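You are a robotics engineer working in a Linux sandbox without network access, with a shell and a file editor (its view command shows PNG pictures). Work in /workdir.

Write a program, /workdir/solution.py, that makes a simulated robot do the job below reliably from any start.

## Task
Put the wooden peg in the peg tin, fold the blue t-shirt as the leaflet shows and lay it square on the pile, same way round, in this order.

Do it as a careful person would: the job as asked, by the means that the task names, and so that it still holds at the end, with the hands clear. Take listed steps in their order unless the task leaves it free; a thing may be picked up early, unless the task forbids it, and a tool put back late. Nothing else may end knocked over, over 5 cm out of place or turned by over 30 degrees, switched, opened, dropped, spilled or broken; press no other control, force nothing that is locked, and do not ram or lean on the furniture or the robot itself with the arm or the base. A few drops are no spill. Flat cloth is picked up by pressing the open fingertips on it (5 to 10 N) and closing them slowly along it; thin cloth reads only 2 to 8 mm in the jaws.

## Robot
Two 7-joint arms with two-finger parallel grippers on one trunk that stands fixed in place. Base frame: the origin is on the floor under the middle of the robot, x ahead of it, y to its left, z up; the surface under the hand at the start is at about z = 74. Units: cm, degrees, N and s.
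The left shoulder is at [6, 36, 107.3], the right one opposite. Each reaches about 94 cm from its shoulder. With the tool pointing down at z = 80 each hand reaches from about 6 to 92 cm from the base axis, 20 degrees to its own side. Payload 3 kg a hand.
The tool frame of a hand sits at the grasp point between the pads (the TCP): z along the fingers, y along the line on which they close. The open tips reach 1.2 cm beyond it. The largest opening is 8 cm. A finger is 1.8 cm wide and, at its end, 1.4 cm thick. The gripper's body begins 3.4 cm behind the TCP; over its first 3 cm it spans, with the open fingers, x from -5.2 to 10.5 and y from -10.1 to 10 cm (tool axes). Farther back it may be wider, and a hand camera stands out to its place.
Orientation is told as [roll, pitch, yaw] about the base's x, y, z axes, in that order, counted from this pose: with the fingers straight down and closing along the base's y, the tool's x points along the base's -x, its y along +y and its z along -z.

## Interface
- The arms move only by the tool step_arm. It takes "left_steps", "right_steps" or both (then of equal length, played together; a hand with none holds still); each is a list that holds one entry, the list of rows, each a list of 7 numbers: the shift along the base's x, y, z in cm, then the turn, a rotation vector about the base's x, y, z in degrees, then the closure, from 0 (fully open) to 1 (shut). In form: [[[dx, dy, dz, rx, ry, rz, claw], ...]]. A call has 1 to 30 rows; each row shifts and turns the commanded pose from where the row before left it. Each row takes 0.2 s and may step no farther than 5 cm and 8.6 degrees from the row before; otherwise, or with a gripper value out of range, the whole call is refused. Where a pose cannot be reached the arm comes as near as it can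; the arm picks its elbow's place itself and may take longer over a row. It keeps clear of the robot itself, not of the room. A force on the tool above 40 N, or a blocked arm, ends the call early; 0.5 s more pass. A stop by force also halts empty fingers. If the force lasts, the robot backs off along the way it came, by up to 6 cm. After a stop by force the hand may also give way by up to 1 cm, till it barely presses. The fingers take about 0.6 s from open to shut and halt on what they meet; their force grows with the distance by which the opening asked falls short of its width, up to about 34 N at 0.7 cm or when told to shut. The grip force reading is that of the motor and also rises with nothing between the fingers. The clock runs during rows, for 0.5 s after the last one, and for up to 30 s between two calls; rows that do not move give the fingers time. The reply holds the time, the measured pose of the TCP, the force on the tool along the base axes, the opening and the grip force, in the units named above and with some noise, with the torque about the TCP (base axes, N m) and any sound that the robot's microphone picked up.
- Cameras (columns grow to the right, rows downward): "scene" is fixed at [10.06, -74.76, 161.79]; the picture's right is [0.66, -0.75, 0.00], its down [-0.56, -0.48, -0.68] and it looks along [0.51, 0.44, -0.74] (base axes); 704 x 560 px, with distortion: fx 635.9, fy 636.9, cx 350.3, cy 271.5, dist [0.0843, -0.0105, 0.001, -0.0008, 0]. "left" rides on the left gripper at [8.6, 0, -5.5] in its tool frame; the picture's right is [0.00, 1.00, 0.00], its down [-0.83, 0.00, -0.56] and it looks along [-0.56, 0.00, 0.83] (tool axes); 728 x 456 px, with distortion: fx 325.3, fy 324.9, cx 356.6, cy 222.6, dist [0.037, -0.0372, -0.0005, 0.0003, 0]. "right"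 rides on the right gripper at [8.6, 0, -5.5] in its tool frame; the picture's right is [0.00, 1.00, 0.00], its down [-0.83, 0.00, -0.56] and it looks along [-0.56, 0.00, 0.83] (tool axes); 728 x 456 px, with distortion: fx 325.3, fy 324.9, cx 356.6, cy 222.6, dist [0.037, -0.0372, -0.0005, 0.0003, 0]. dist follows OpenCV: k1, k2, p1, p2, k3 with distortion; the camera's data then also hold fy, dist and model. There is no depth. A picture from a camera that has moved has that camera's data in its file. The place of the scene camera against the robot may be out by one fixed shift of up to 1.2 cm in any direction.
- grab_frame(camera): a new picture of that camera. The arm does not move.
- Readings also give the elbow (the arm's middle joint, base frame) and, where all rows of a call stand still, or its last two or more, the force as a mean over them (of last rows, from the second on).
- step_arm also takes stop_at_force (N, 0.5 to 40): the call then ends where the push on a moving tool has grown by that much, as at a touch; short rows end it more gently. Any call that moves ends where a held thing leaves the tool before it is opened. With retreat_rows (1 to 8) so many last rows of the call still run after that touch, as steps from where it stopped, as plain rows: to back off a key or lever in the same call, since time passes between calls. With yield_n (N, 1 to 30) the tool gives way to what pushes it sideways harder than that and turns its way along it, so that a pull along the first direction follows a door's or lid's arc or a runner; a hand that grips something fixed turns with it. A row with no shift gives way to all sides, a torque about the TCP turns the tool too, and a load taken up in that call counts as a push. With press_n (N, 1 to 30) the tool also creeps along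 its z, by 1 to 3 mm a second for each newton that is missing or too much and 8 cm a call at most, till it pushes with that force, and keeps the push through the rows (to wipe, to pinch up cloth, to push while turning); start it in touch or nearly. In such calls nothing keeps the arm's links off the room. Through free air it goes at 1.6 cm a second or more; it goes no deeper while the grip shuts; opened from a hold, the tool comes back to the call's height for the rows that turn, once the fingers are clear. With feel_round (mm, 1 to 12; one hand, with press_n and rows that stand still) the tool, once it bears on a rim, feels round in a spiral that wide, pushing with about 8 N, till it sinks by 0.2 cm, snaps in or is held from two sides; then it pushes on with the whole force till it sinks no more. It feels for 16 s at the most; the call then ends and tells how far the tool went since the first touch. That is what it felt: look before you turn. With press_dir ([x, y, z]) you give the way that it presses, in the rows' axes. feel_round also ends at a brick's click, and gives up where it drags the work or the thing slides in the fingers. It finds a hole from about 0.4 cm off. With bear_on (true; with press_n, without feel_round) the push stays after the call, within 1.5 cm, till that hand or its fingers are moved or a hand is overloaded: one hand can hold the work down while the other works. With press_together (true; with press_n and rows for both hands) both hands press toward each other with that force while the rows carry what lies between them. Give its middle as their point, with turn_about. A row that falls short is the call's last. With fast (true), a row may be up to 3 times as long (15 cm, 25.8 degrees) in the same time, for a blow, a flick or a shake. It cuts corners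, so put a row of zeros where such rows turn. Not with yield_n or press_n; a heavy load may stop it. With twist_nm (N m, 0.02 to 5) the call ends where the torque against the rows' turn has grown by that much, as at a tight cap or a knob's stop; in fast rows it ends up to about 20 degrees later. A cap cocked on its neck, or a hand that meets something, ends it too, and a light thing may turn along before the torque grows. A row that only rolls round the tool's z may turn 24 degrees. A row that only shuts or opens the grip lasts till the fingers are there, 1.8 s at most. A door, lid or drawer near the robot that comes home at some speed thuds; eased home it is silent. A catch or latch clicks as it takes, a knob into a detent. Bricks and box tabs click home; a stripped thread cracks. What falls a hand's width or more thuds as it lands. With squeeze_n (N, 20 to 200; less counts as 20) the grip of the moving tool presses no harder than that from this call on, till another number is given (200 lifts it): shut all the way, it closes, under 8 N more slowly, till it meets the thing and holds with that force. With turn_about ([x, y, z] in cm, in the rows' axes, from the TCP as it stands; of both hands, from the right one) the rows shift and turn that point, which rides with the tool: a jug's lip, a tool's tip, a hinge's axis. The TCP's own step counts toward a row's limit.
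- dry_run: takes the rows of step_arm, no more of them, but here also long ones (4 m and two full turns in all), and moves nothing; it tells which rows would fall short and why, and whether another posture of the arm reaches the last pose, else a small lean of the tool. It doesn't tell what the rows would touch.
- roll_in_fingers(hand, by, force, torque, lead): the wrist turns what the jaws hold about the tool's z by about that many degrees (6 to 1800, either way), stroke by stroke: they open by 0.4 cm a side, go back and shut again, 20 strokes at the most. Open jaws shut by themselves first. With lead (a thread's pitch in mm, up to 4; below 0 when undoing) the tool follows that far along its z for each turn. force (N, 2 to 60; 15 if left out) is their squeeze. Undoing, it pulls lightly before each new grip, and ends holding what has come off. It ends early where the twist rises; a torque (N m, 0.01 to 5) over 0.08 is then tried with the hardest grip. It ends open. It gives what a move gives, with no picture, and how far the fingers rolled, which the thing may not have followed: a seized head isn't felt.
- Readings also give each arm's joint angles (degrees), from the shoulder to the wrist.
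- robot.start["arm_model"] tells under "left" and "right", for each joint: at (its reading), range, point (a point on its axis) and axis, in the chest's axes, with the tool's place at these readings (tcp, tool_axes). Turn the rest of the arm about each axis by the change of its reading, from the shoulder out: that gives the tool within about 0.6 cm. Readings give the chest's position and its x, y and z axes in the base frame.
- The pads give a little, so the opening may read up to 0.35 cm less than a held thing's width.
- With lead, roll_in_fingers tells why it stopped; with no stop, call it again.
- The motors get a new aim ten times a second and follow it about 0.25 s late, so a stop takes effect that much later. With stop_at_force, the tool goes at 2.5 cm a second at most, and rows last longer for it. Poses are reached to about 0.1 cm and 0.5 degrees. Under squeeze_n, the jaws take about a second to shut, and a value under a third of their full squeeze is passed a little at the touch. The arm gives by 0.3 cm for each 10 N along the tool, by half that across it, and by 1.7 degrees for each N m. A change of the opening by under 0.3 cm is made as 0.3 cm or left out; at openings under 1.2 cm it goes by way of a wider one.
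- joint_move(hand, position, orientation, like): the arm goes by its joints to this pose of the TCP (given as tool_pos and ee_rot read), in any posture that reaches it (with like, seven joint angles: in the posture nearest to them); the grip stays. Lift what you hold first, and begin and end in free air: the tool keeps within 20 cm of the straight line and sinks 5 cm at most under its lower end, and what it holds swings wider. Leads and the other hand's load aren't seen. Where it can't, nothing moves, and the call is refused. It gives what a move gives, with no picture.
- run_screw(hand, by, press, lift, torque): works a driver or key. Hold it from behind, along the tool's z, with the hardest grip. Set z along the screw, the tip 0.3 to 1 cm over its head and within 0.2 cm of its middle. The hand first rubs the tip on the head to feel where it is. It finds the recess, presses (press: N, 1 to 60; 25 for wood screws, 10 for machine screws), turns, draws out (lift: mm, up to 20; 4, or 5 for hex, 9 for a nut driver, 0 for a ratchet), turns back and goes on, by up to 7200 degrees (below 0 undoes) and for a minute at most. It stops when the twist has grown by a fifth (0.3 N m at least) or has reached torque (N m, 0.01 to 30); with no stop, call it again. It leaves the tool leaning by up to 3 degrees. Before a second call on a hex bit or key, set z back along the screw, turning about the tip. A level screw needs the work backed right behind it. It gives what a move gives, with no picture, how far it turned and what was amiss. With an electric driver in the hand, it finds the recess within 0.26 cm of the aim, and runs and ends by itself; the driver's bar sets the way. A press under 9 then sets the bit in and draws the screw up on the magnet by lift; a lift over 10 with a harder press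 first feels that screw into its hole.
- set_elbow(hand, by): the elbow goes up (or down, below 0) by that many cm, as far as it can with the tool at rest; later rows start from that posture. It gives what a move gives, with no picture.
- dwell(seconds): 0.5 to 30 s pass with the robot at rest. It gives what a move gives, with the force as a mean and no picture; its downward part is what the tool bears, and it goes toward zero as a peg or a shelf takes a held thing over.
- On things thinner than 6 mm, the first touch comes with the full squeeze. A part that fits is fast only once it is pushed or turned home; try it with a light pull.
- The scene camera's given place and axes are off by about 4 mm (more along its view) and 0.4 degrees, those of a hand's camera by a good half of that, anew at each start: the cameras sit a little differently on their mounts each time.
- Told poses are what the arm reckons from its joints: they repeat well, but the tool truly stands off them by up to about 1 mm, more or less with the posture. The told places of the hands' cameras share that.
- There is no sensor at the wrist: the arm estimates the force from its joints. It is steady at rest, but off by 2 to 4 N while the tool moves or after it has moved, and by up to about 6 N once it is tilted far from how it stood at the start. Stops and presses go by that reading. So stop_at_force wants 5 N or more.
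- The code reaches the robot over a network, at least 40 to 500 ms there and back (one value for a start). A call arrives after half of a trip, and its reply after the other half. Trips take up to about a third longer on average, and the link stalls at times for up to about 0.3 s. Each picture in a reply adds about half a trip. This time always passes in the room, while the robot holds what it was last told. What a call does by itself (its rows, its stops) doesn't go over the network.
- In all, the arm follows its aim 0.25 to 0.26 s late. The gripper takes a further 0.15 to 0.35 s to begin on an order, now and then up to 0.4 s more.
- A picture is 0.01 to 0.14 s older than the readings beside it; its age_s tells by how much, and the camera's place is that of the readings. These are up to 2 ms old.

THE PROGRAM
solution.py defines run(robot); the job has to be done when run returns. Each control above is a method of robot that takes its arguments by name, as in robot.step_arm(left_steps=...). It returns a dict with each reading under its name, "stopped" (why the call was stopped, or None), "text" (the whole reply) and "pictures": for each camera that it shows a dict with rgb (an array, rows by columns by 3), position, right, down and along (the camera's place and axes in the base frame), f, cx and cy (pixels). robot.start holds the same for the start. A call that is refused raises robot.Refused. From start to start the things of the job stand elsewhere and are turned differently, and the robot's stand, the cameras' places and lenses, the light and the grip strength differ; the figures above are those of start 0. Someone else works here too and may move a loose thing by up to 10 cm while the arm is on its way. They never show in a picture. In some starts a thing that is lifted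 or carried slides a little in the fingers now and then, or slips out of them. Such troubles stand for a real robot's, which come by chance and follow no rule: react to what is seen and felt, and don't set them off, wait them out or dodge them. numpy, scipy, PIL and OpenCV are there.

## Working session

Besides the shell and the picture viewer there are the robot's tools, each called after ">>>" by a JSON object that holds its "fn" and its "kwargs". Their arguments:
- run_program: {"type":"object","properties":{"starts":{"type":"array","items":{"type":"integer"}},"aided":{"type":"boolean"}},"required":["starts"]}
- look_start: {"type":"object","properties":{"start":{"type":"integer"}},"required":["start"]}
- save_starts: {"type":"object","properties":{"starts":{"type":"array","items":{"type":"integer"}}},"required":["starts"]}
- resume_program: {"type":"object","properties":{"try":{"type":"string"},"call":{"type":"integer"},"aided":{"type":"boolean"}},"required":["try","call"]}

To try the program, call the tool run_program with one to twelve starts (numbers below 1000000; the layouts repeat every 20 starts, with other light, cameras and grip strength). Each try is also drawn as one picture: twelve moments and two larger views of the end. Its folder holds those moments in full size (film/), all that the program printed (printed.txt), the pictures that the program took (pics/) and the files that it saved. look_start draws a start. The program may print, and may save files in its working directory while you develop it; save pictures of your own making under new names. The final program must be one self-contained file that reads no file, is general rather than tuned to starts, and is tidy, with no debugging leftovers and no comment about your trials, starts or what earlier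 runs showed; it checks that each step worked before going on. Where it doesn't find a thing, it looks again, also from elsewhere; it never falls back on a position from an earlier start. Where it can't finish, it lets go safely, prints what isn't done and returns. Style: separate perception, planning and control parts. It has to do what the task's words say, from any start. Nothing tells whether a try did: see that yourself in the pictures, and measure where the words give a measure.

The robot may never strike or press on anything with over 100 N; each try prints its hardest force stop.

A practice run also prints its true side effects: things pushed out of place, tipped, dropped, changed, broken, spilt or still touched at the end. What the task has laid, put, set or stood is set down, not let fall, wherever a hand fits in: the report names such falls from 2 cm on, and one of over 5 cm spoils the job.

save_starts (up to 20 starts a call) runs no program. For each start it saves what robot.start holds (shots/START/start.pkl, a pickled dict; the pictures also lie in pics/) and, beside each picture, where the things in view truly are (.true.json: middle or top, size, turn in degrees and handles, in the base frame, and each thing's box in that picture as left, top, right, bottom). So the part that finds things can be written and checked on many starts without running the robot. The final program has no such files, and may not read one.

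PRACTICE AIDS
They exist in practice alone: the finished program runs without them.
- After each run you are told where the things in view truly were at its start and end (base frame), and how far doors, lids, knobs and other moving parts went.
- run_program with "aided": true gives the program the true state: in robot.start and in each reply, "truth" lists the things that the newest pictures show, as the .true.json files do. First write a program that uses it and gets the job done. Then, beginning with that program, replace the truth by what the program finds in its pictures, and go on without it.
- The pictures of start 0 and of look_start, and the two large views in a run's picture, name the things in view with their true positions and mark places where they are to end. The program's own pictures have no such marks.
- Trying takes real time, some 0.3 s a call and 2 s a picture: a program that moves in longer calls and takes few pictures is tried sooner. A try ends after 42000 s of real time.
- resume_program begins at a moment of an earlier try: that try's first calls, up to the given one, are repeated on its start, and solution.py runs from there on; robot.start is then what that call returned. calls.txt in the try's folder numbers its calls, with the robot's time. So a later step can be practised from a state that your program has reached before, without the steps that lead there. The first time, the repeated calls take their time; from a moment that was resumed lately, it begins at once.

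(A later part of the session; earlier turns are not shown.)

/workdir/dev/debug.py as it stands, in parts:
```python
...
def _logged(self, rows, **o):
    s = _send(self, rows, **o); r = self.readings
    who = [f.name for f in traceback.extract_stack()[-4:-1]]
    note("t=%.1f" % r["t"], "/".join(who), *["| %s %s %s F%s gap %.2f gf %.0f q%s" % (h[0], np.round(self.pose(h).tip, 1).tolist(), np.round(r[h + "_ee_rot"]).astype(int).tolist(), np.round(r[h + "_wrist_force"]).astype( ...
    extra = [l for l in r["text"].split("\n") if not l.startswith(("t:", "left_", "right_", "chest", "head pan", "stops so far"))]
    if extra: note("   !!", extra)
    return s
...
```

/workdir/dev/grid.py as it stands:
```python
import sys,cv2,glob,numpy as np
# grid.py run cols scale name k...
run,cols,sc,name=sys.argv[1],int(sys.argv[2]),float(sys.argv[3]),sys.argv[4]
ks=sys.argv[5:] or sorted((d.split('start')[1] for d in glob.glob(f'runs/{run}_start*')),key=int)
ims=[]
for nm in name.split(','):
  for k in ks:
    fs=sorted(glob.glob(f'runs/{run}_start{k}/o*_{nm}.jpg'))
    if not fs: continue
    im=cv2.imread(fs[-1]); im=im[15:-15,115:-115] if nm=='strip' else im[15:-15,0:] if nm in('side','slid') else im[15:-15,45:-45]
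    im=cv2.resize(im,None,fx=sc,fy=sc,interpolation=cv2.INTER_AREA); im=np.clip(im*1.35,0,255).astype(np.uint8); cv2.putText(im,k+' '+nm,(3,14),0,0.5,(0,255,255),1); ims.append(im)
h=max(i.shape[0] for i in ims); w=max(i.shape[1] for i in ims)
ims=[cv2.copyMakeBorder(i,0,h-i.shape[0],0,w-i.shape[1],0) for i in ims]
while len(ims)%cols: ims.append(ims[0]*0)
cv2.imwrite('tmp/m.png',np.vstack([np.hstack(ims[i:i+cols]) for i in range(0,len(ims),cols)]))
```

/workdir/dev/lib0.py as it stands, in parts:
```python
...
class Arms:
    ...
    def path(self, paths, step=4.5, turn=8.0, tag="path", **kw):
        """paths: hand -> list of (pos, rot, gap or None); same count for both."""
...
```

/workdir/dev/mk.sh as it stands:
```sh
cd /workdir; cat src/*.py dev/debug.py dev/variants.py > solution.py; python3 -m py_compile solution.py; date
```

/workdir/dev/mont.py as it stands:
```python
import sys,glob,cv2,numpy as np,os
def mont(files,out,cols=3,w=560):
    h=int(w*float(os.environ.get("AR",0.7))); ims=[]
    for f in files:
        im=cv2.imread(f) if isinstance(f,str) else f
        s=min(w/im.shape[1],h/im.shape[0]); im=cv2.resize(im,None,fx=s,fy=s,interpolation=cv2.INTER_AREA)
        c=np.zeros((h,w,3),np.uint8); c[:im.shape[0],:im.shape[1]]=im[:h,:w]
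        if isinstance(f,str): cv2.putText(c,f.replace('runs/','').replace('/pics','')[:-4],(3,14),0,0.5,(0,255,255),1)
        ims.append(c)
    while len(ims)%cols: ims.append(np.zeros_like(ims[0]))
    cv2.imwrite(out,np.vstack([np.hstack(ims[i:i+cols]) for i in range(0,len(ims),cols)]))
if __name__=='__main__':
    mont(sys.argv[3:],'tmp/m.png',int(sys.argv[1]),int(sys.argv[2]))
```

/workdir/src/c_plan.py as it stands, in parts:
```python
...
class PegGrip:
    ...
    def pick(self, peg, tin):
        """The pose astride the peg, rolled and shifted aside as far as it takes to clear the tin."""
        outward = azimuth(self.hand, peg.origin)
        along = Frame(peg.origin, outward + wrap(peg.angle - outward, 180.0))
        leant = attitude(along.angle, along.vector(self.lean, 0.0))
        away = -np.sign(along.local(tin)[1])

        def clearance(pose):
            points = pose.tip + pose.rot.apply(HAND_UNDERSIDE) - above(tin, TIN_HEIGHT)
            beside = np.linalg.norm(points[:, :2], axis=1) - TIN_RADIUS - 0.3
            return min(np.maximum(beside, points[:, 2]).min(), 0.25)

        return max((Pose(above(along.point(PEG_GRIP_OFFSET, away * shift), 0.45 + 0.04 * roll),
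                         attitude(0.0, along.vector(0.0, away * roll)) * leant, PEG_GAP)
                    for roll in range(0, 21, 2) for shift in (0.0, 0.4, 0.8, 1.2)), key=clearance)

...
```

```bash
cd /workdir && grep -v "truth\|score" runs/016_start17/log.txt | sed -n 7,14p | cut -c1-150; python3 - <<'E'
import glob,re
for f in sorted(glob.glob('/workdir/runs/016_start*/log.txt')):
    L=open(f).read().split('\n'); o=[]
    for i,l in enumerate(L):
        m=re.match(r't=\S+ \S*(grip_peg|stand_peg_in_tin)/(feel_along|set_gap|carry) \| (.) \[\S+, \S+, (\S+)\] \[(\S+),.*gap (\S+)',l)
        if m:
            st='*' if 'stopped' in L[i+1] else ''
            o.append(m[4]+st+'r'+m[5] if m[2]=='feel_along' else 'g'+m[6])
        if l.startswith('tin s'): o.append('%.2f'%float(l.split()[2]))
    print(f.split('/')[-2][9:],*o)
E
```

```text
   !! ["left joints allow a turn about the tool's z of: [230.0, -90.0]"]
t=9.7 grip_peg/look/follow | l [49.2, 24.0, 90.8] [0, 20, 0] F[0, -1, 0] gap 7.99 gf 0 q[9, 7, 4, 131, 5, 61, 11]
   !! ["left joints allow a turn about the tool's z of: [220.0, -110.0]"]
t=13.5 put_peg_in_tin/grip_peg/follow | l [46.9, 26.0, 82.0] [-11, 22, 61] F[2, -1, 1] gap 3.81 gf 0 q[5, 10, 6, 149, 54, 29, 24]
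   !! ["left joints allow a turn about the tool's z of: [230.0, -90.0]"]
t=17.5 run/put_peg_in_tin/follow | l [47.8, 14.0, 114.8] [0, 20, 0] F[1, -1, 1] gap 3.81 gf 0 q[13, -4, 11, 108, 8, 94, 23] | r [48.8, -32.0, 114.8] [
   !! ["left joints allow a turn about the tool's z of: [230.0, -90.0]", "right joints allow a turn about the tool's z of: [110.0, -210.0]"]
t=19.2 put_peg_in_tin/look/follow | l [47.9, 13.9, 114.7] [0, 20, 0] F[2, 0, 1] gap 7.99 gf 0 q[13, -3, 11, 107, 9, 94, 23]
112 0.78 74.6*r-4 g1.38 g1.35 0.63 79.1*r0 0.76 0.79
116 0.68 74.4r0 g1.58 g1.58 0.59 78.8r0 0.78 0.87
120 0.84 74.7r-4 g1.53 g1.53 0.67 79.2*r0 0.76 1.22
132 0.73 74.6r-4 g1.37 g1.37 0.63 79.0*r0 0.71 0.88
135 0.77 74.9*r11 g1.52 g1.50 0.68 79.3*r0 0.78 1.08
141 0.64 74.5r0 g1.55 g1.55 0.57 78.8r0 0.77 0.94
145 0.71 74.4r0 g1.36 g1.36 0.63 78.9r0 0.73 0.82
148 0.56 74.5r0 g1.53 g1.53 0.42 78.9r0 0.76 1.18
152 0.77 74.6r-4 g1.36 g1.36 0.61 78.8r0 0.74 0.79
154 0.69 75.0r-13 g1.29 g1.29 0.62 79.3*r0 0.74 0.61
157 0.61 74.9*r-11 g1.32 g1.32 0.60 79.1*r0 0.71 0.69
17 0.66 0.67 74.4r0 g1.33 g1.33 0.47 79.2*r0 0.64 0.76
```

```bash
cd /workdir && sed -i 's/for roll in range(0, 21, 2) for shift in (0.0, 0.4, 0.8, 1.2))/for shift in (0.0, 0.4, 0.8, 1.2) for roll in range(0, 21, 2))/' src/c_plan.py && sed -i 's/"head pan", "stops so far"/"head pan", "stops so far", "left joints", "right joints"/' dev/debug.py && cat > dev/variants.py <<'E'
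_C = [dict(), dict(lay_lean=5.0, lay_swing=14.0, lay_up=0.4, lay_len=4.5), dict(pk_bite=2.8, lay_in=3.5, lay_gap=3.0, lay_h=1.7)]
_K = (1, 3, 4, 6, 8, 16, 17, 18, 19, 13, 12, 9)
VARIANTS = {k: _C[i % 3] for i, k in enumerate(_K)}
E
sh dev/mk.sh
```

```text
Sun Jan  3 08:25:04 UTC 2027
```

>>> {"fn": "run_program", "kwargs": {"starts": [161,163,164,166,168,176,177,178,179,173,112,169], "aided": true}}

```text
start 161: the program ran to its end; ended at 252 s after 107 calls; force stops 0; side effects: none; picture: runs/017_start161/film.png
truly, at the start (base frame, cm): wooden peg middle [31.2, 8.4, 74.8], turned -30.0 degrees; peg tin middle [68.1, 12.4, 76.5], turned 160.0 degrees; blue t-shirt middle [46.6, -19.9, 74.2], its own corners (two of the hem, then the upper outer ends) [[24.5, -38.0, 74.2], [22.5, -4.8, 74.2], [56.5, 5.9, 74.3], [59.6, -44.4, 74.3]], the middle of its top edge [66.9, -18.7, 74.2], 100% lying open; folded blue t-shirt middle [51.8, -62.7, 77.1], turned -69.0 degrees; folded blue t-shirt middle [52.6, -61.8, 75.0], turned -72.0 degrees; t-shirt leaflet middle [79.9, -60.6, 87.3], turned -88.0 degrees
truly, at the end (base frame, cm): wooden peg middle [68.1, 12.5, 77.3], turned -20.0 degrees; peg tin middle [68.1, 12.5, 76.5], turned 160.0 degrees; blue t-shirt middle [50.2, -62.6, 79.5], its own corners (two of the hem, then the upper outer ends) [[57.0, -54.7, 78.6], [59.1, -66.0, 78.5], [52.4, -55.7, 79.9], [55.9, -66.5, 81.2]], the middle of its top edge [61.7, -59.0, 78.3], 28% lying open; folded blue t-shirt middle [51.7, -62.2, 77.1], turned -72.0 degrees; folded blue t-shirt middle [52.7, -61.9, 75.0], turned -73.0 degrees; t-shirt leaflet middle [79.9, -60.6, 87.3], turned -88.0 degrees

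start 163: the program ran to its end; ended at 220 s after 107 calls; force stops 0; side effects: none; picture: runs/017_start163/film.png
truly, at the start (base frame, cm): wooden peg middle [43.9, 12.0, 74.8], turned 90.0 degrees; peg tin middle [54.6, 20.2, 76.5], turned -119.0 degrees; blue t-shirt middle [48.0, -20.4, 74.2], its own corners (two of the hem, then the upper outer ends) [[25.0, -37.3, 74.2], [24.7, -4.0, 74.2], [59.2, 5.0, 74.3], [59.8, -45.5, 74.3]], the middle of its top edge [68.3, -20.2, 74.2], 100% lying open
truly, at the end (base frame, cm): peg tin middle [54.7, 20.3, 76.5], turned -119.0 degrees; blue t-shirt middle [46.5, -61.1, 79.6], its own corners (two of the hem, then the upper outer ends) [[56.0, -55.8, 78.9], [55.7, -65.4, 79.1], [49.2, -54.0, 80.7], [51.3, -65.7, 79.6]], the middle of its top edge [57.6, -58.5, 78.3], 26% lying open; folded blue t-shirt middle [48.2, -60.8, 77.1], turned -79.0 degrees; folded blue t-shirt middle [49.3, -60.2, 75.0], turned -79.0 degrees; t-shirt leaflet middle [77.1, -66.0, 87.3], turned -87.0 degrees

start 164: the program ran to its end; ended at 222 s after 116 calls; force stops 1, the hardest at 47 N; side effects: none; picture: runs/017_start164/film.png
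truly, at the start (base frame, cm): wooden peg middle [31.1, 19.8, 74.8], turned 63.0 degrees; peg tin middle [41.5, 8.0, 76.5], turned 134.0 degrees; blue t-shirt middle [48.1, -18.1, 74.2], its own corners (two of the hem, then the upper outer ends) [[26.4, -36.6, 74.2], [23.7, -3.4, 74.2], [57.5, 7.9, 74.3], [61.6, -42.4, 74.3]], the middle of its top edge [68.3, -16.5, 74.2], 100% lying open; t-shirt leaflet middle [81.6, -50.6, 87.3], turned -92.0 degrees; folded blue t-shirt middle [40.0, -60.0, 77.1], turned -107.0 degrees
truly, at the end (base frame, cm): wooden peg middle [41.8, 8.0, 77.5], turned -58.0 degrees; peg tin middle [41.6, 8.1, 76.5], turned 134.0 degrees; blue t-shirt middle [38.6, -59.1, 79.7], its own corners (two of the hem, then the upper outer ends) [[46.0, -58.7, 78.3], [44.0, -66.3, 79.2], [45.7, -54.6, 80.5], [39.0, -64.5, 80.6]], the middle of its top edge [49.8, -63.2, 78.3], 27% lying open; folded blue t-shirt middle [39.7, -59.8, 77.1], turned -109.0 degrees; folded blue t-shirt middle [40.3, -60.3, 75.0], turned -110.0 degrees

start 166: the program ran to its end; ended at 282 s after 115 calls; force stops 0; side effects: none; picture: runs/017_start166/film.png
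truly, at the start (base frame, cm): wooden peg middle [36.1, 10.7, 74.8], turned -107.0 degrees; peg tin middle [53.6, 19.1, 76.5], turned -21.0 degrees; blue t-shirt middle [49.2, -14.4, 74.2], its own corners (two of the hem, then the upper outer ends) [[28.5, -34.0, 74.2], [24.1, -1.0, 74.2], [57.2, 12.1, 74.3], [63.9, -37.9, 74.3]], the middle of its top edge [69.3, -11.7, 74.2], 100% lying open; t-shirt leaflet middle [77.6, -64.9, 87.3], turned -81.0 degrees; folded blue t-shirt middle [45.1, -65.3, 77.1], turned -75.0 degrees
truly, at the end (base frame, cm): peg tin middle [53.7, 19.4, 76.5], turned -22.0 degrees; blue t-shirt middle [44.8, -65.8, 79.7], its own corners (two of the hem, then the upper outer ends) [[52.5, -58.9, 78.6], [54.7, -68.3, 78.6], [47.2, -59.6, 79.5], [50.8, -70.4, 81.2]], the middle of its top edge [55.6, -64.2, 78.3], 26% lying open; folded blue t-shirt middle [44.9, -65.1, 77.1], turned -78.0 degrees; folded blue t-shirt middle [46.2, -64.5, 75.0], turned -78.0 degrees; t-shirt leaflet middle [77.6, -64.9, 87.3], turned -81.0 degrees

start 168: the program ran to its end; ended at 258 s after 123 calls; force stops 0; side effects: none; picture: runs/017_start168/film.png
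truly, at the start (base frame, cm): wooden peg middle [33.5, 1.8, 74.8], turned 20.0 degrees; peg tin middle [68.3, 11.5, 76.5], turned -154.0 degrees; blue t-shirt middle [52.1, -24.7, 74.2], its own corners (two of the hem, then the upper outer ends) [[29.8, -42.3, 74.2], [28.2, -9.1, 74.2], [62.4, 1.1, 74.3], [64.7, -49.3, 74.3]], the middle of its top edge [72.4, -23.7, 74.2], 100% lying open; folded blue t-shirt middle [47.4, -64.2, 77.1], turned -69.0 degrees; folded blue t-shirt middle [48.3, -63.3, 75.0], turned -72.0 degrees
truly, at the end (base frame, cm): wooden peg middle [68.5, 11.5, 77.3], turned -18.0 degrees; peg tin middle [68.3, 11.5, 76.5], turned -154.0 degrees; blue t-shirt middle [45.0, -64.8, 79.5], its own corners (two of the hem, then the upper outer ends) [[54.1, -57.1, 78.9], [53.1, -66.2, 79.0], [47.4, -57.9, 80.2], [49.4, -69.7, 79.7]], the middle of its top edge [56.4, -62.9, 78.3], 26% lying open; folded blue t-shirt middle [47.1, -63.6, 77.1], turned -73.0 degrees; folded blue t-shirt middle [48.2, -63.3, 75.0], turned -73.0 degrees; t-shirt leaflet middle [82.9, -69.7, 87.3], turned -83.0 degrees

start 176: the program ran to its end; ended at 229 s after 115 calls; force stops 0; side effects: none; picture: runs/017_start176/film.png
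truly, at the start (base frame, cm): wooden peg middle [45.5, 19.9, 74.8], turned 160.0 degrees; peg tin middle [57.4, 2.2, 76.5], turned 166.0 degrees; blue t-shirt middle [62.9, -25.6, 74.2], its own corners (two of the hem, then the upper outer ends) [[40.3, -43.0, 74.2], [39.2, -9.7, 74.2], [73.6, 0.1, 74.3], [75.2, -50.4, 74.3]], the middle of its top edge [83.2, -24.9, 74.2], 100% lying open
truly, at the end (base frame, cm): wooden peg middle [57.3, 2.4, 77.3], turned -37.0 degrees; peg tin middle [57.4, 2.2, 76.5], turned 165.0 degrees; blue t-shirt middle [55.2, -65.3, 79.6], its own corners (two of the hem, then the upper outer ends) [[64.6, -63.2, 78.6], [62.1, -71.3, 78.6], [60.1, -59.2, 80.7], [56.6, -72.0, 79.5]], the middle of its top edge [66.1, -67.2, 78.3], 25% lying open; folded blue t-shirt middle [55.9, -65.5, 77.1], turned -103.0 degrees; folded blue t-shirt middle [56.6, -66.3, 75.0], turned -104.0 degrees; t-shirt leaflet middle [91.1, -70.4, 87.3], turned -97.0 degrees

start 177: the program ran to its end; ended at 251 s after 108 calls; force stops 1, the hardest at 40 N; side effects: none; picture: runs/017_start177/film.png
truly, at the start (base frame, cm): wooden peg middle [47.3, 24.0, 74.8], turned -23.0 degrees; peg tin middle [58.8, 26.2, 76.5], turned 62.0 degrees; blue t-shirt middle [47.1, -10.4, 74.2], its own corners (two of the hem, then the upper outer ends) [[25.5, -29.1, 74.2], [22.6, 4.1, 74.2], [56.3, 15.7, 74.3], [60.8, -34.5, 74.3]], the middle of its top edge [67.3, -8.6, 74.2], 100% lying open
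truly, at the end (base frame, cm): wooden peg middle [58.9, 25.7, 77.7], turned 169.0 degrees; peg tin middle [59.0, 27.0, 76.5], turned 61.0 degrees; blue t-shirt middle [39.2, -58.1, 79.6], its own corners (two of the hem, then the upper outer ends) [[47.0, -52.9, 78.4], [47.7, -61.5, 79.1], [43.2, -50.9, 80.8], [45.2, -62.2, 79.9]], the middle of its top edge [50.1, -55.3, 78.3], 27% lying open; folded blue t-shirt middle [40.2, -57.7, 77.1], turned -78.0 degrees; folded blue t-shirt middle [41.3, -57.1, 75.0], turned -79.0 degrees; t-shirt leaflet middle [81.5, -54.4, 87.3], turned -101.0 degrees

start 178: the program ran to its end; ended at 243 s after 115 calls; force stops 0; side effects: none; picture: runs/017_start178/film.png
truly, at the start (base frame, cm): wooden peg middle [30.7, 26.1, 74.8], turned 29.0 degrees; peg tin middle [52.2, 19.8, 76.5], turned 130.0 degrees; blue t-shirt middle [49.4, -16.1, 74.2], its own corners (two of the hem, then the upper outer ends) [[27.0, -33.7, 74.2], [25.6, -0.4, 74.2], [59.8, 9.6, 74.3], [62.0, -40.8, 74.3]], the middle of its top edge [69.7, -15.2, 74.2], 100% lying open; t-shirt leaflet middle [78.7, -56.1, 87.3], turned -90.0 degrees
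truly, at the end (base frame, cm): wooden peg middle [52.3, 20.0, 77.3], turned -14.0 degrees; peg tin middle [52.4, 20.0, 76.5], turned 130.0 degrees; blue t-shirt middle [40.7, -52.2, 79.7], its own corners (two of the hem, then the upper outer ends) [[50.7, -51.2, 78.6], [48.1, -57.8, 78.3], [44.8, -47.6, 79.1], [43.8, -59.2, 81.5]], the middle of its top edge [51.8, -54.6, 78.3], 26% lying open; folded blue t-shirt middle [42.3, -52.2, 77.1], turned -104.0 degrees; folded blue t-shirt middle [43.0, -53.0, 75.0], turned -105.0 degrees; t-shirt leaflet middle [78.7, -56.1, 87.3], turned -90.0 degrees

start 179: the program ran to its end; ended at 286 s after 123 calls; force stops 0; side effects: none; picture: runs/017_start179/film.png
truly, at the start (base frame, cm): wooden peg middle [44.0, -0.5, 74.8], turned -68.0 degrees; peg tin middle [33.9, 17.1, 76.5], turned -100.0 degrees; blue t-shirt middle [48.2, -24.4, 74.2], its own corners (two of the hem, then the upper outer ends) [[26.2, -42.5, 74.2], [24.0, -9.3, 74.2], [58.0, 1.6, 74.3], [61.3, -48.8, 74.3]], the middle of its top edge [68.4, -23.0, 74.2], 100% lying open; folded blue t-shirt middle [45.5, -66.7, 77.1], turned -75.0 degrees; folded blue t-shirt middle [46.5, -65.5, 75.0], turned -77.0 degrees
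truly, at the end (base frame, cm): wooden peg middle [34.0, 17.4, 77.4], turned 147.0 degrees; peg tin middle [34.1, 17.6, 76.5], turned -100.0 degrees; blue t-shirt middle [46.1, -67.1, 79.6], its own corners (two of the hem, then the upper outer ends) [[53.9, -62.0, 78.6], [54.2, -69.5, 79.2], [49.3, -60.1, 80.9], [52.0, -72.2, 80.1]], the middle of its top edge [57.9, -66.1, 77.7], 26% lying open; folded blue t-shirt middle [45.7, -66.1, 77.1], turned -77.0 degrees; folded blue t-shirt middle [46.9, -65.5, 75.0], turned -78.0 degrees; t-shirt leaflet middle [84.2, -54.6, 87.3], turned -86.0 degrees

start 173: the program ran to its end; ended at 256 s after 115 calls; force stops 0; side effects: none; picture: runs/017_start173/film.png
truly, at the start (base frame, cm): wooden peg middle [55.0, 8.1, 74.8], turned 0.0 degrees; peg tin middle [66.2, 23.1, 76.5], turned 12.0 degrees; blue t-shirt middle [60.1, -24.4, 74.2], its own corners (two of the hem, then the upper outer ends) [[38.2, -42.7, 74.2], [35.8, -9.5, 74.2], [69.8, 1.6, 74.3], [73.4, -48.8, 74.3]], the middle of its top edge [80.3, -23.0, 74.2], 100% lying open
truly, at the end (base frame, cm): wooden peg middle [66.3, 23.1, 77.3], turned -13.0 degrees; peg tin middle [66.2, 23.2, 76.5], turned 12.0 degrees; blue t-shirt middle [59.4, -67.0, 79.5], its own corners (two of the hem, then the upper outer ends) [[66.2, -59.1, 78.7], [68.6, -66.6, 79.4], [59.3, -59.7, 80.8], [65.6, -71.2, 80.6]], the middle of its top edge [70.1, -62.0, 78.3], 27% lying open; folded blue t-shirt middle [59.9, -66.1, 77.1], turned -65.0 degrees; folded blue t-shirt middle [60.9, -66.2, 75.0], turned -65.0 degrees; t-shirt leaflet middle [93.4, -56.5, 87.3], turned -85.0 degrees

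start 112: the program ran to its end; ended at 259 s after 123 calls; force stops 0; side effects: none; picture: runs/017_start112/film.png
truly, at the start (base frame, cm): wooden peg middle [50.8, 20.5, 74.8], turned -100.0 degrees; peg tin middle [48.4, 11.3, 76.5], turned -138.0 degrees; blue t-shirt middle [50.1, -19.4, 74.2], its own corners (two of the hem, then the upper outer ends) [[28.2, -37.7, 74.2], [25.8, -4.5, 74.2], [59.8, 6.6, 74.3], [63.4, -43.8, 74.3]], the middle of its top edge [70.3, -18.0, 74.2], 100% lying open; t-shirt leaflet middle [82.6, -49.5, 87.3], turned -86.0 degrees; folded blue t-shirt middle [51.7, -59.1, 77.1], turned -80.0 degrees
truly, at the end (base frame, cm): wooden peg middle [48.4, 10.9, 77.5], turned 148.0 degrees; peg tin middle [48.5, 11.6, 76.5], turned -138.0 degrees; blue t-shirt middle [50.5, -59.0, 79.7], its own corners (two of the hem, then the upper outer ends) [[58.4, -55.2, 78.6], [59.1, -61.8, 78.4], [53.6, -53.1, 79.5], [55.1, -64.9, 81.4]], the middle of its top edge [62.4, -56.1, 78.3], 27% lying open; folded blue t-shirt middle [51.5, -58.7, 77.1], turned -83.0 degrees; folded blue t-shirt middle [52.7, -58.2, 75.0], turned -83.0 degrees; t-shirt leaflet middle [82.6, -49.5, 87.3], turned -86.0 degrees

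start 169: the program ran to its end; ended at 251 s after 123 calls; force stops 0; side effects: none; picture: runs/017_start169/film.png
truly, at the start (base frame, cm): wooden peg middle [36.3, -3.6, 74.8], turned -163.0 degrees; peg tin middle [64.4, 6.1, 76.5], turned 36.0 degrees; blue t-shirt middle [54.1, -30.9, 74.2], its own corners (two of the hem, then the upper outer ends) [[32.8, -49.9, 74.2], [29.4, -16.8, 74.2], [62.9, -4.7, 74.3], [68.1, -54.9, 74.3]], the middle of its top edge [74.3, -28.9, 74.2], 100% lying open; folded blue t-shirt middle [45.5, -68.8, 77.1], turned -121.0 degrees; folded blue t-shirt middle [46.4, -68.5, 75.0], turned -124.0 degrees
truly, at the end (base frame, cm): wooden peg middle [64.4, 5.8, 77.4], turned 156.0 degrees; peg tin middle [64.4, 6.1, 76.5], turned 36.0 degrees; blue t-shirt middle [45.2, -69.4, 79.6], its own corners (two of the hem, then the upper outer ends) [[56.1, -69.1, 78.6], [47.9, -77.5, 78.6], [52.0, -67.3, 81.2], [47.7, -76.4, 78.8]], the middle of its top edge [53.9, -77.6, 77.5], 28% lying open; folded blue t-shirt middle [45.3, -68.6, 77.1], turned -123.0 degrees; folded blue t-shirt middle [45.8, -68.9, 75.0], turned -124.0 degrees; t-shirt leaflet middle [82.5, -74.3, 87.3], turned -93.0 degrees
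```

```bash
cd /workdir; python3 dev/grid.py 017 12 0.42 hem,turned,laid,end 161 166 177 173 163 168 178 112 164 176 179 169; grep -h "top_z" runs/017_start*/log.txt | grep "79\.[5-7]\]" | grep -o "top_z': [0-9.]*" | tr '\n' ' '; grep -B1 '!!' runs/017_start*/log.txt | grep -v "as much as was asked\|peg\|^--" | cut -c1-300
```

```text
top_z': 82.1 top_z': 82.1 top_z': 82.1 top_z': 82.1 top_z': 81.7 top_z': 81.7 top_z': 81.8 top_z': 81.8 top_z': 82.2 top_z': 82.2 top_z': 81.4 top_z': 81.4 top_z': 82.2 top_z': 82.2 top_z': 81.7 top_z': 81.7 top_z': 81.9 top_z': 81.9 top_z': 81.8 top_z': 81.8 top_z': 82.1 top_z': 82.0 top_z': 81.6 top_z': 81.6 runs/017_start161/log.txt-t=84.6 fold_side/take/follow | l [26.5, -36.4, 76.2] [4, 0, 3] F[0, 0, 0] gap 3.67 gf 0 q[62, 65, 21, 62, -23, 60, 87] | r [56.2, -42.3, 75.9] [4, 0, -29] F[0, -1, 1] gap 3.74 gf 0 q[-6, 27, -1, 135, 13, 17, 10]
runs/017_start161/log.txt:   !! ["left hand out of reach, approached as far as the arm can: row 3 (row 3: the arm would meet the robot's body; short by 0.4 cm and 0.0 degrees)"]
runs/017_start164/log.txt-t=44.0 fold_side/take/pinch | l [25.9, -4.5, 74.2] [-3, 0, 5] F[2, -1, 2] gap 2.31 gf 0 q[36, 28, 20, 142, -43, 11, 100] | r [54.9, 6.0, 74.2] [-3, 0, 37] F[2, 1, 3] gap 1.38 gf 0 q[29, 46, 12, 102, -21, 35, 19]
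runs/017_start164/log.txt:   !! ['stopped in row 3 (left hand): the force on the tool passed its limit at 47 N (the readings are from after the stop); the commanded pose is now the measured one']
runs/017_start177/log.txt-t=58.9 fold_side/take/pinch | l [24.9, 3.0, 74.2] [-3, 0, 4] F[0, -1, 4] gap 1.84 gf 0 q[49, 22, 3, 156, -29, -1, 86] | r [54.0, 13.7, 74.2] [-3, 0, 38] F[0, 2, 1] gap 1.51 gf 0 q[35, 52, 13, 89, -20, 41, 21]
runs/017_start177/log.txt:   !! ['stopped in row 4 (left hand): the force on the tool passed its limit at 40 N (the readings are from after the stop); the commanded pose is now the measured one']
```

View /workdir/tmp/m.png

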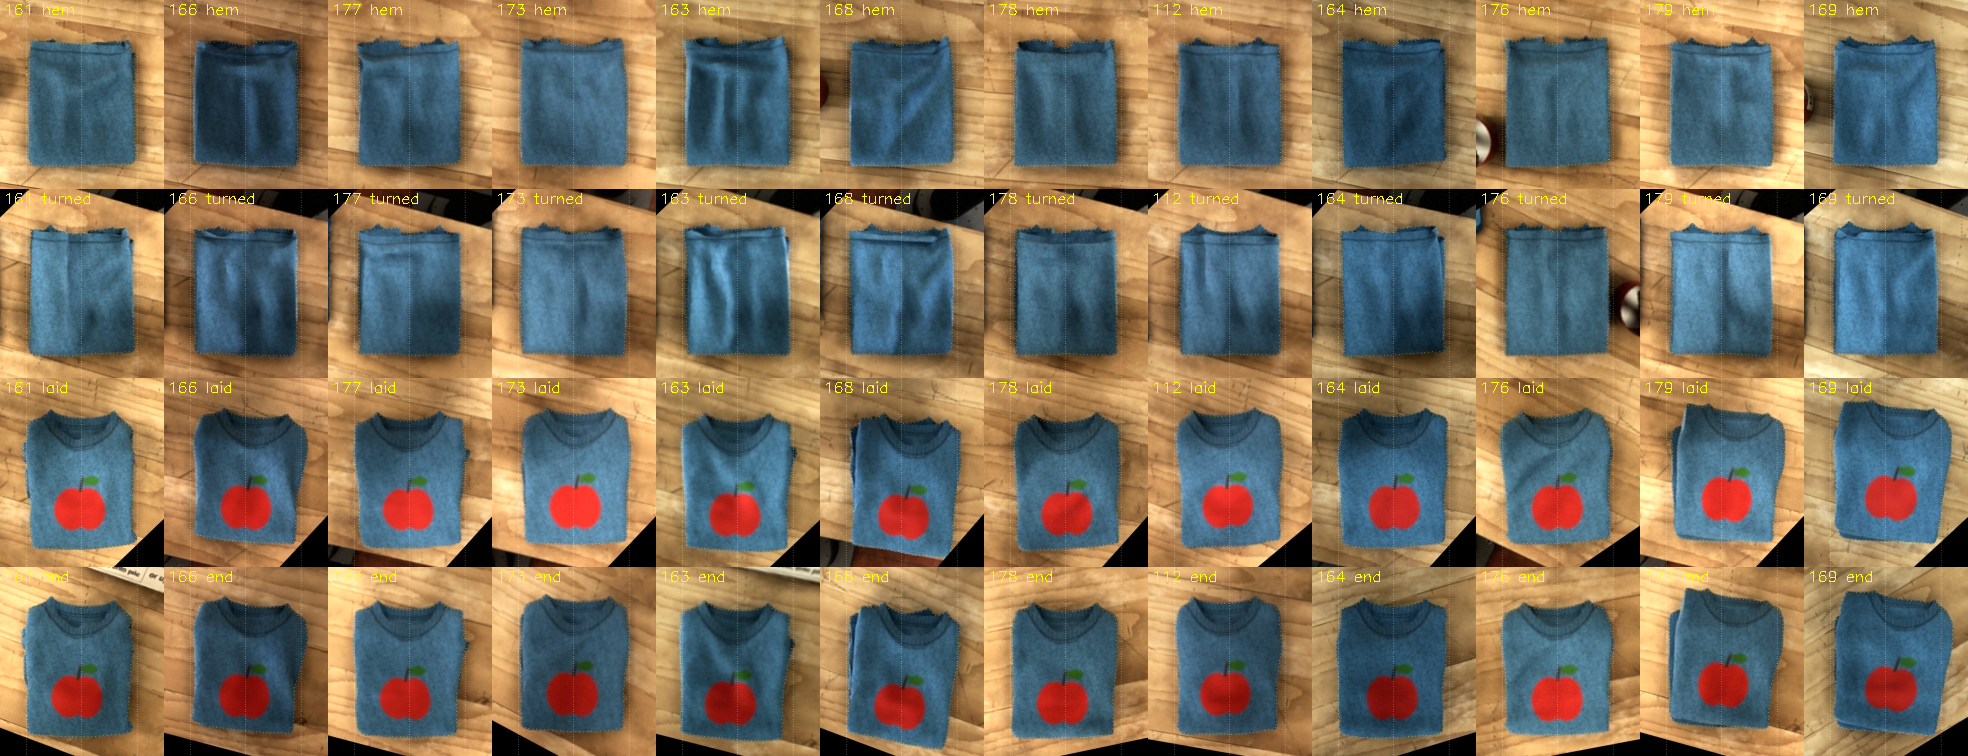

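```bash
cd /workdir && cat > dev/corners.py <<'E'
import sys,glob,re,numpy as np
for pat in sys.argv[2:]:
  for d in sorted(glob.glob('runs/'+pat)):
    tr=None; out={}
    for l in open(d+'/log.txt'):
        if l.startswith('   truth') and 'own_corners' in l: tr=eval(l[9:])
        m=re.match(r'SHOW (\w+) \[(.*?)\] ang (\S+) len (\S+)',l)
        if m and m[1] in sys.argv[1].split(',') and tr:
            o=np.array(m[2].split(),float); a=np.radians(float(m[3])); R=np.array([[np.cos(a),np.sin(a)],[-np.sin(a),np.cos(a)]])
            z0=78.2 if m[1]=='laid' else 74
            f=lambda p,n=3: ','.join('%.1f'%x for x in [*(R@(np.array(p[:2])-o)),p[2]-z0][:n])
            out[m[1]]='%s hem %s %s cuf %s %s nk %s top %.1f'%(m[1][0],*[f(p) for p in tr['own_corners'][:2]],*[f(p,2) for p in tr['own_corners'][2:]],f(tr['neck'],2),tr['top_z']-z0)+(' c '+f(tr['centre'],2) if m[1]=='laid' else '')
    print(d.split('start')[1],' | '.join(out.values()))
E
python3 dev/corners.py turned,laid '014_start1[14]' '017_*'; AR=1.1 python3 - <<'E'
import sys,glob,cv2; sys.path.insert(0,'dev')
from mont import mont
ims=[]
for k in (161,166,168,179,169,178):
    f=sorted(glob.glob(f'runs/017_start{k}/s*_scene.jpg')); ims.append(cv2.imread(f[0])[150:480,150:450])
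mont(ims,'tmp/m.png',6,300)
E
```

```text
11 t hem 21.4,-1.8,0.2 21.6,2.7,0.2 cuf 12.5,-7.5 12.0,7.6 nk 20.3,0.1 top 3.0 | l hem 21.3,5.0,0.7 22.0,-4.1,0.4 cuf 15.7,7.3 15.7,-7.3 nk 22.6,0.1 top 3.4 c 11.8,0.1
14 t hem 21.0,-2.1,0.4 21.3,2.7,0.5 cuf 10.9,-7.2 12.9,7.1 nk 20.8,-0.1 top 3.1 | l hem 20.0,4.2,0.4 19.4,-4.1,0.2 cuf 16.9,5.9 15.0,-5.8 nk 22.6,-0.4 top 3.5 c 11.5,-0.1
112 t hem 20.5,-2.0,0.4 20.6,3.3,0.5 cuf 11.4,-7.0 11.0,7.4 nk 20.8,0.0 top 3.4 | l hem 18.3,2.3,0.4 18.0,-4.3,0.2 cuf 13.7,5.1 13.6,-6.8 nk 22.2,0.9 top 3.9 c 9.9,-0.4
161 t hem 20.7,-1.4,0.5 20.6,3.7,0.5 cuf 11.1,-6.5 12.2,6.7 nk 20.1,0.0 top 3.4 | l hem 18.6,5.4,0.4 17.0,-6.0,0.3 cuf 14.0,5.9 13.9,-5.4 nk 21.7,-0.2 top 3.9 c 9.8,0.1
163 t hem 20.9,-1.5,0.4 21.1,3.9,0.6 cuf 11.4,-6.5 12.0,6.7 nk 20.2,-0.4 top 3.2 | l hem 20.0,3.3,0.7 17.7,-5.9,0.9 cuf 13.7,6.5 13.3,-5.3 nk 21.0,0.3 top 3.5 c 9.6,0.1
164 t hem 21.1,-1.4,0.3 20.4,3.4,0.5 cuf 11.4,-7.6 11.8,6.3 nk 20.4,-0.1 top 3.7 | l hem 16.7,3.1,0.1 17.2,-4.8,1.0 cuf 15.2,6.9 11.9,-4.6 nk 21.8,0.1 top 3.6 c 9.8,0.4
166 t hem 21.4,-2.7,0.2 21.0,2.1,0.3 cuf 11.6,-6.9 11.3,6.5 nk 20.0,-0.9 top 3.8 | l hem 19.6,4.4,0.4 19.5,-5.2,0.4 cuf 14.3,5.0 15.4,-6.4 nk 21.4,-1.4 top 4.0 c 10.6,-0.5
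168 t hem 20.7,-1.7,0.4 20.3,2.0,0.5 cuf 10.4,-7.1 10.6,6.6 nk 20.2,-0.5 top 3.6 | l hem 20.1,4.2,0.7 16.3,-4.1,0.8 cuf 13.5,5.5 11.7,-6.1 nk 20.5,-2.0 top 3.2 c 9.0,-0.2
169 t hem 21.0,-1.8,0.5 20.6,2.3,0.4 cuf 10.9,-7.2 12.9,6.9 nk 20.9,0.7 top 3.4 | l hem 20.5,5.6,0.4 18.2,-5.9,0.4 cuf 16.1,4.9 17.5,-5.0 nk 23.3,-2.7 top 4.0 c 11.5,-0.5
173 t hem 20.4,-1.2,0.5 21.3,2.2,0.5 cuf 10.4,-6.7 12.4,6.6 nk 20.4,-0.4 top 3.7 | l hem 20.1,3.6,0.5 18.9,-4.1,1.2 cuf 13.6,6.2 14.2,-6.9 nk 22.2,-0.7 top 3.5 c 10.5,-0.4
176 t hem 21.5,-1.7,0.4 21.7,2.3,0.2 cuf 11.8,-7.3 12.7,6.5 nk 20.8,0.3 top 3.1 | l hem 19.0,4.4,0.4 18.3,-4.0,0.5 cuf 13.7,7.3 13.2,-5.9 nk 21.2,0.8 top 3.7 c 10.2,0.4
177 t hem 20.7,-2.3,0.4 21.2,2.4,0.3 cuf 11.3,-7.0 11.6,7.3 nk 20.5,-0.1 top 3.4 | l hem 18.8,3.4,0.2 17.5,-5.1,0.9 cuf 15.4,6.2 15.0,-5.3 nk 21.2,0.4 top 3.6 c 9.9,-0.0
178 t hem 20.7,-1.9,0.3 21.0,2.0,0.6 cuf 11.4,-6.6 12.0,6.7 nk 20.0,-0.2 top 3.1 | l hem 19.2,2.9,0.4 18.3,-4.1,0.1 cuf 12.5,5.0 14.4,-6.4 nk 21.1,-0.1 top 3.9 c 9.7,-0.5
179 t hem 20.5,-1.8,0.4 20.5,2.4,0.4 cuf 10.2,-6.8 11.5,7.7 nk 20.5,-0.2 top 3.3 | l hem 20.0,1.9,0.3 18.5,-5.5,1.0 cuf 16.0,4.8 15.8,-7.6 nk 22.9,-3.0 top 3.4 c 11.3,-1.2
```

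View /workdir/tmp/m.png

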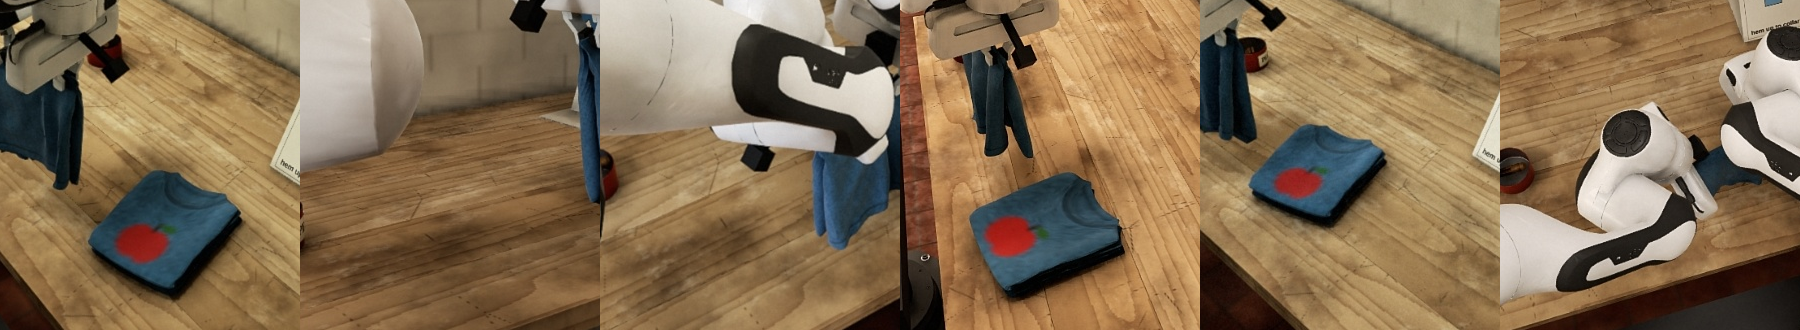

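```bash
cd /workdir && cat > dev/skew.py <<'E'
import sys,glob,re,numpy as np
for d in sorted(glob.glob('runs/'+sys.argv[1])):
    t=open(d+'/log.txt').read()
    if 'SHOW laid' not in t: continue
    offs=[('%.1f'%float(x) if x!='None' else x) for x in re.findall(r'edge offset \w+ (\S+)',t)]
    u=t[t.index('SHOW turned'):]
    g=[re.findall(r'gap (\S+)',l) for l in u.split('\n') if 'take/pinch' in l or 'turn_over/carry' in l]
    z=[re.findall(r', (\S+)\] \[',l) for l in u.split('\n') if 'take/p' in l]
    tr=eval([l for l in u[:u.index('SHOW laid')].split('\n') if 'own_corners' in l][-1][9:])
    m=re.search(r'SHOW laid \[(.*?)\] ang (\S+)',u); a=np.radians(float(m[2])); o=np.array(m[1].split(),float)
    nk=(np.array(tr['neck'][:2])-o)@[-np.sin(a),np.cos(a)]
    mt=re.match(r'SHOW turned .* ang (\S+) .*hemang (\S+)',u)
    ts=[float(re.match(r't=(\S+)',l)[1]) for l in u.split('\n') if 'take/pinch' in l or 'turn_over/carry' in l]
    print(d.split('start')[1],'nk %.1f'%nk,'offs',*offs,'hemang',mt[2],'dang %.0f'%(float(mt[1])-180-float(m[2])),'gap',*g[0],*g[-1],'z',*z[0],*z[1],'dt',*np.round(np.diff(ts),1))
E
python3 dev/skew.py '017_*'
```

```text
112 nk 0.9 offs 0.6 0.2 0.2 0.2 0.3 0.3 0.3 -0.1 hemang -0.1 dang -4 gap 0.85 0.85 0.75 0.75 z 74.9 75.2 75.1 75.0 dt 2.3 6.3
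161 nk -0.2 offs -0.2 -0.0 0.7 0.0 -0.0 0.2 -0.0 0.1 hemang -2.8 dang -0 gap 0.77 0.80 0.77 0.73 z 75.2 75.0 75.0 75.0 dt 2.6 7.1
163 nk 0.3 offs 0.1 -0.0 0.2 -0.2 -0.5 0.1 0.2 -0.2 hemang 0.1 dang -0 gap 0.78 0.70 0.73 0.70 z 75.0 74.6 75.1 74.8 dt 2.2 6.2
164 nk 0.1 offs 0.2 -0.3 0.1 -0.1 -0.6 -0.4 -0.3 0.5 hemang -2.9 dang -0 gap 0.81 0.69 0.75 0.66 z 75.0 74.7 75.0 74.8 dt 2.9 6.3
166 nk -1.4 offs 0.2 -0.0 0.4 0.2 0.2 0.2 0.5 -0.6 hemang 2.1 dang 0 gap 0.72 0.72 0.65 0.72 z 74.9 74.8 75.1 74.8 dt 2.5 7.4
168 nk -2.0 offs -0.0 -0.2 0.3 -0.3 -0.5 -0.3 0.5 -0.1 hemang 0.4 dang 3 gap 0.72 0.67 0.67 0.67 z 74.9 74.7 75.0 74.7 dt 3.0 6.4
169 nk -2.7 offs 0.1 0.2 -0.1 -0.5 -0.5 -0.1 0.1 -0.5 hemang -0.3 dang 2 gap 0.64 0.85 0.55 0.78 z 75.3 74.8 75.1 74.8 dt 2.2 6.3
173 nk -0.7 offs -0.1 -0.3 0.3 0.1 -0.7 0.1 0.5 -0.4 hemang 2.1 dang 2 gap 0.76 0.82 0.69 0.76 z 75.0 74.7 75.0 74.8 dt 3.0 6.7
176 nk 0.8 offs 0.1 0.3 0.2 -0.1 -0.0 -0.0 -0.6 -0.1 hemang -1.5 dang 1 gap 0.71 0.68 0.71 0.65 z 74.9 74.7 74.9 74.9 dt 2.2 6.2
177 nk 0.4 offs 0.4 -0.0 0.1 -0.0 -0.2 -0.1 0.4 0.1 hemang 1.2 dang 3 gap 0.68 0.65 0.65 0.62 z 74.8 74.9 75.0 74.8 dt 2.5 7.1
178 nk -0.1 offs 0.7 -0.2 -0.3 0.2 -0.0 0.2 0.2 -0.0 hemang 0.1 dang 2 gap 0.75 0.78 0.72 0.75 z 74.9 74.8 74.9 74.7 dt 2.3 6.4
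179 nk -3.0 offs 0.2 0.1 0.7 0.1 0.3 0.3 0.7 -0.3 hemang 1.3 dang 2 gap 0.56 0.80 0.38 0.77 z 75.1 74.7 74.9 74.8 dt 2.4 6.9
```

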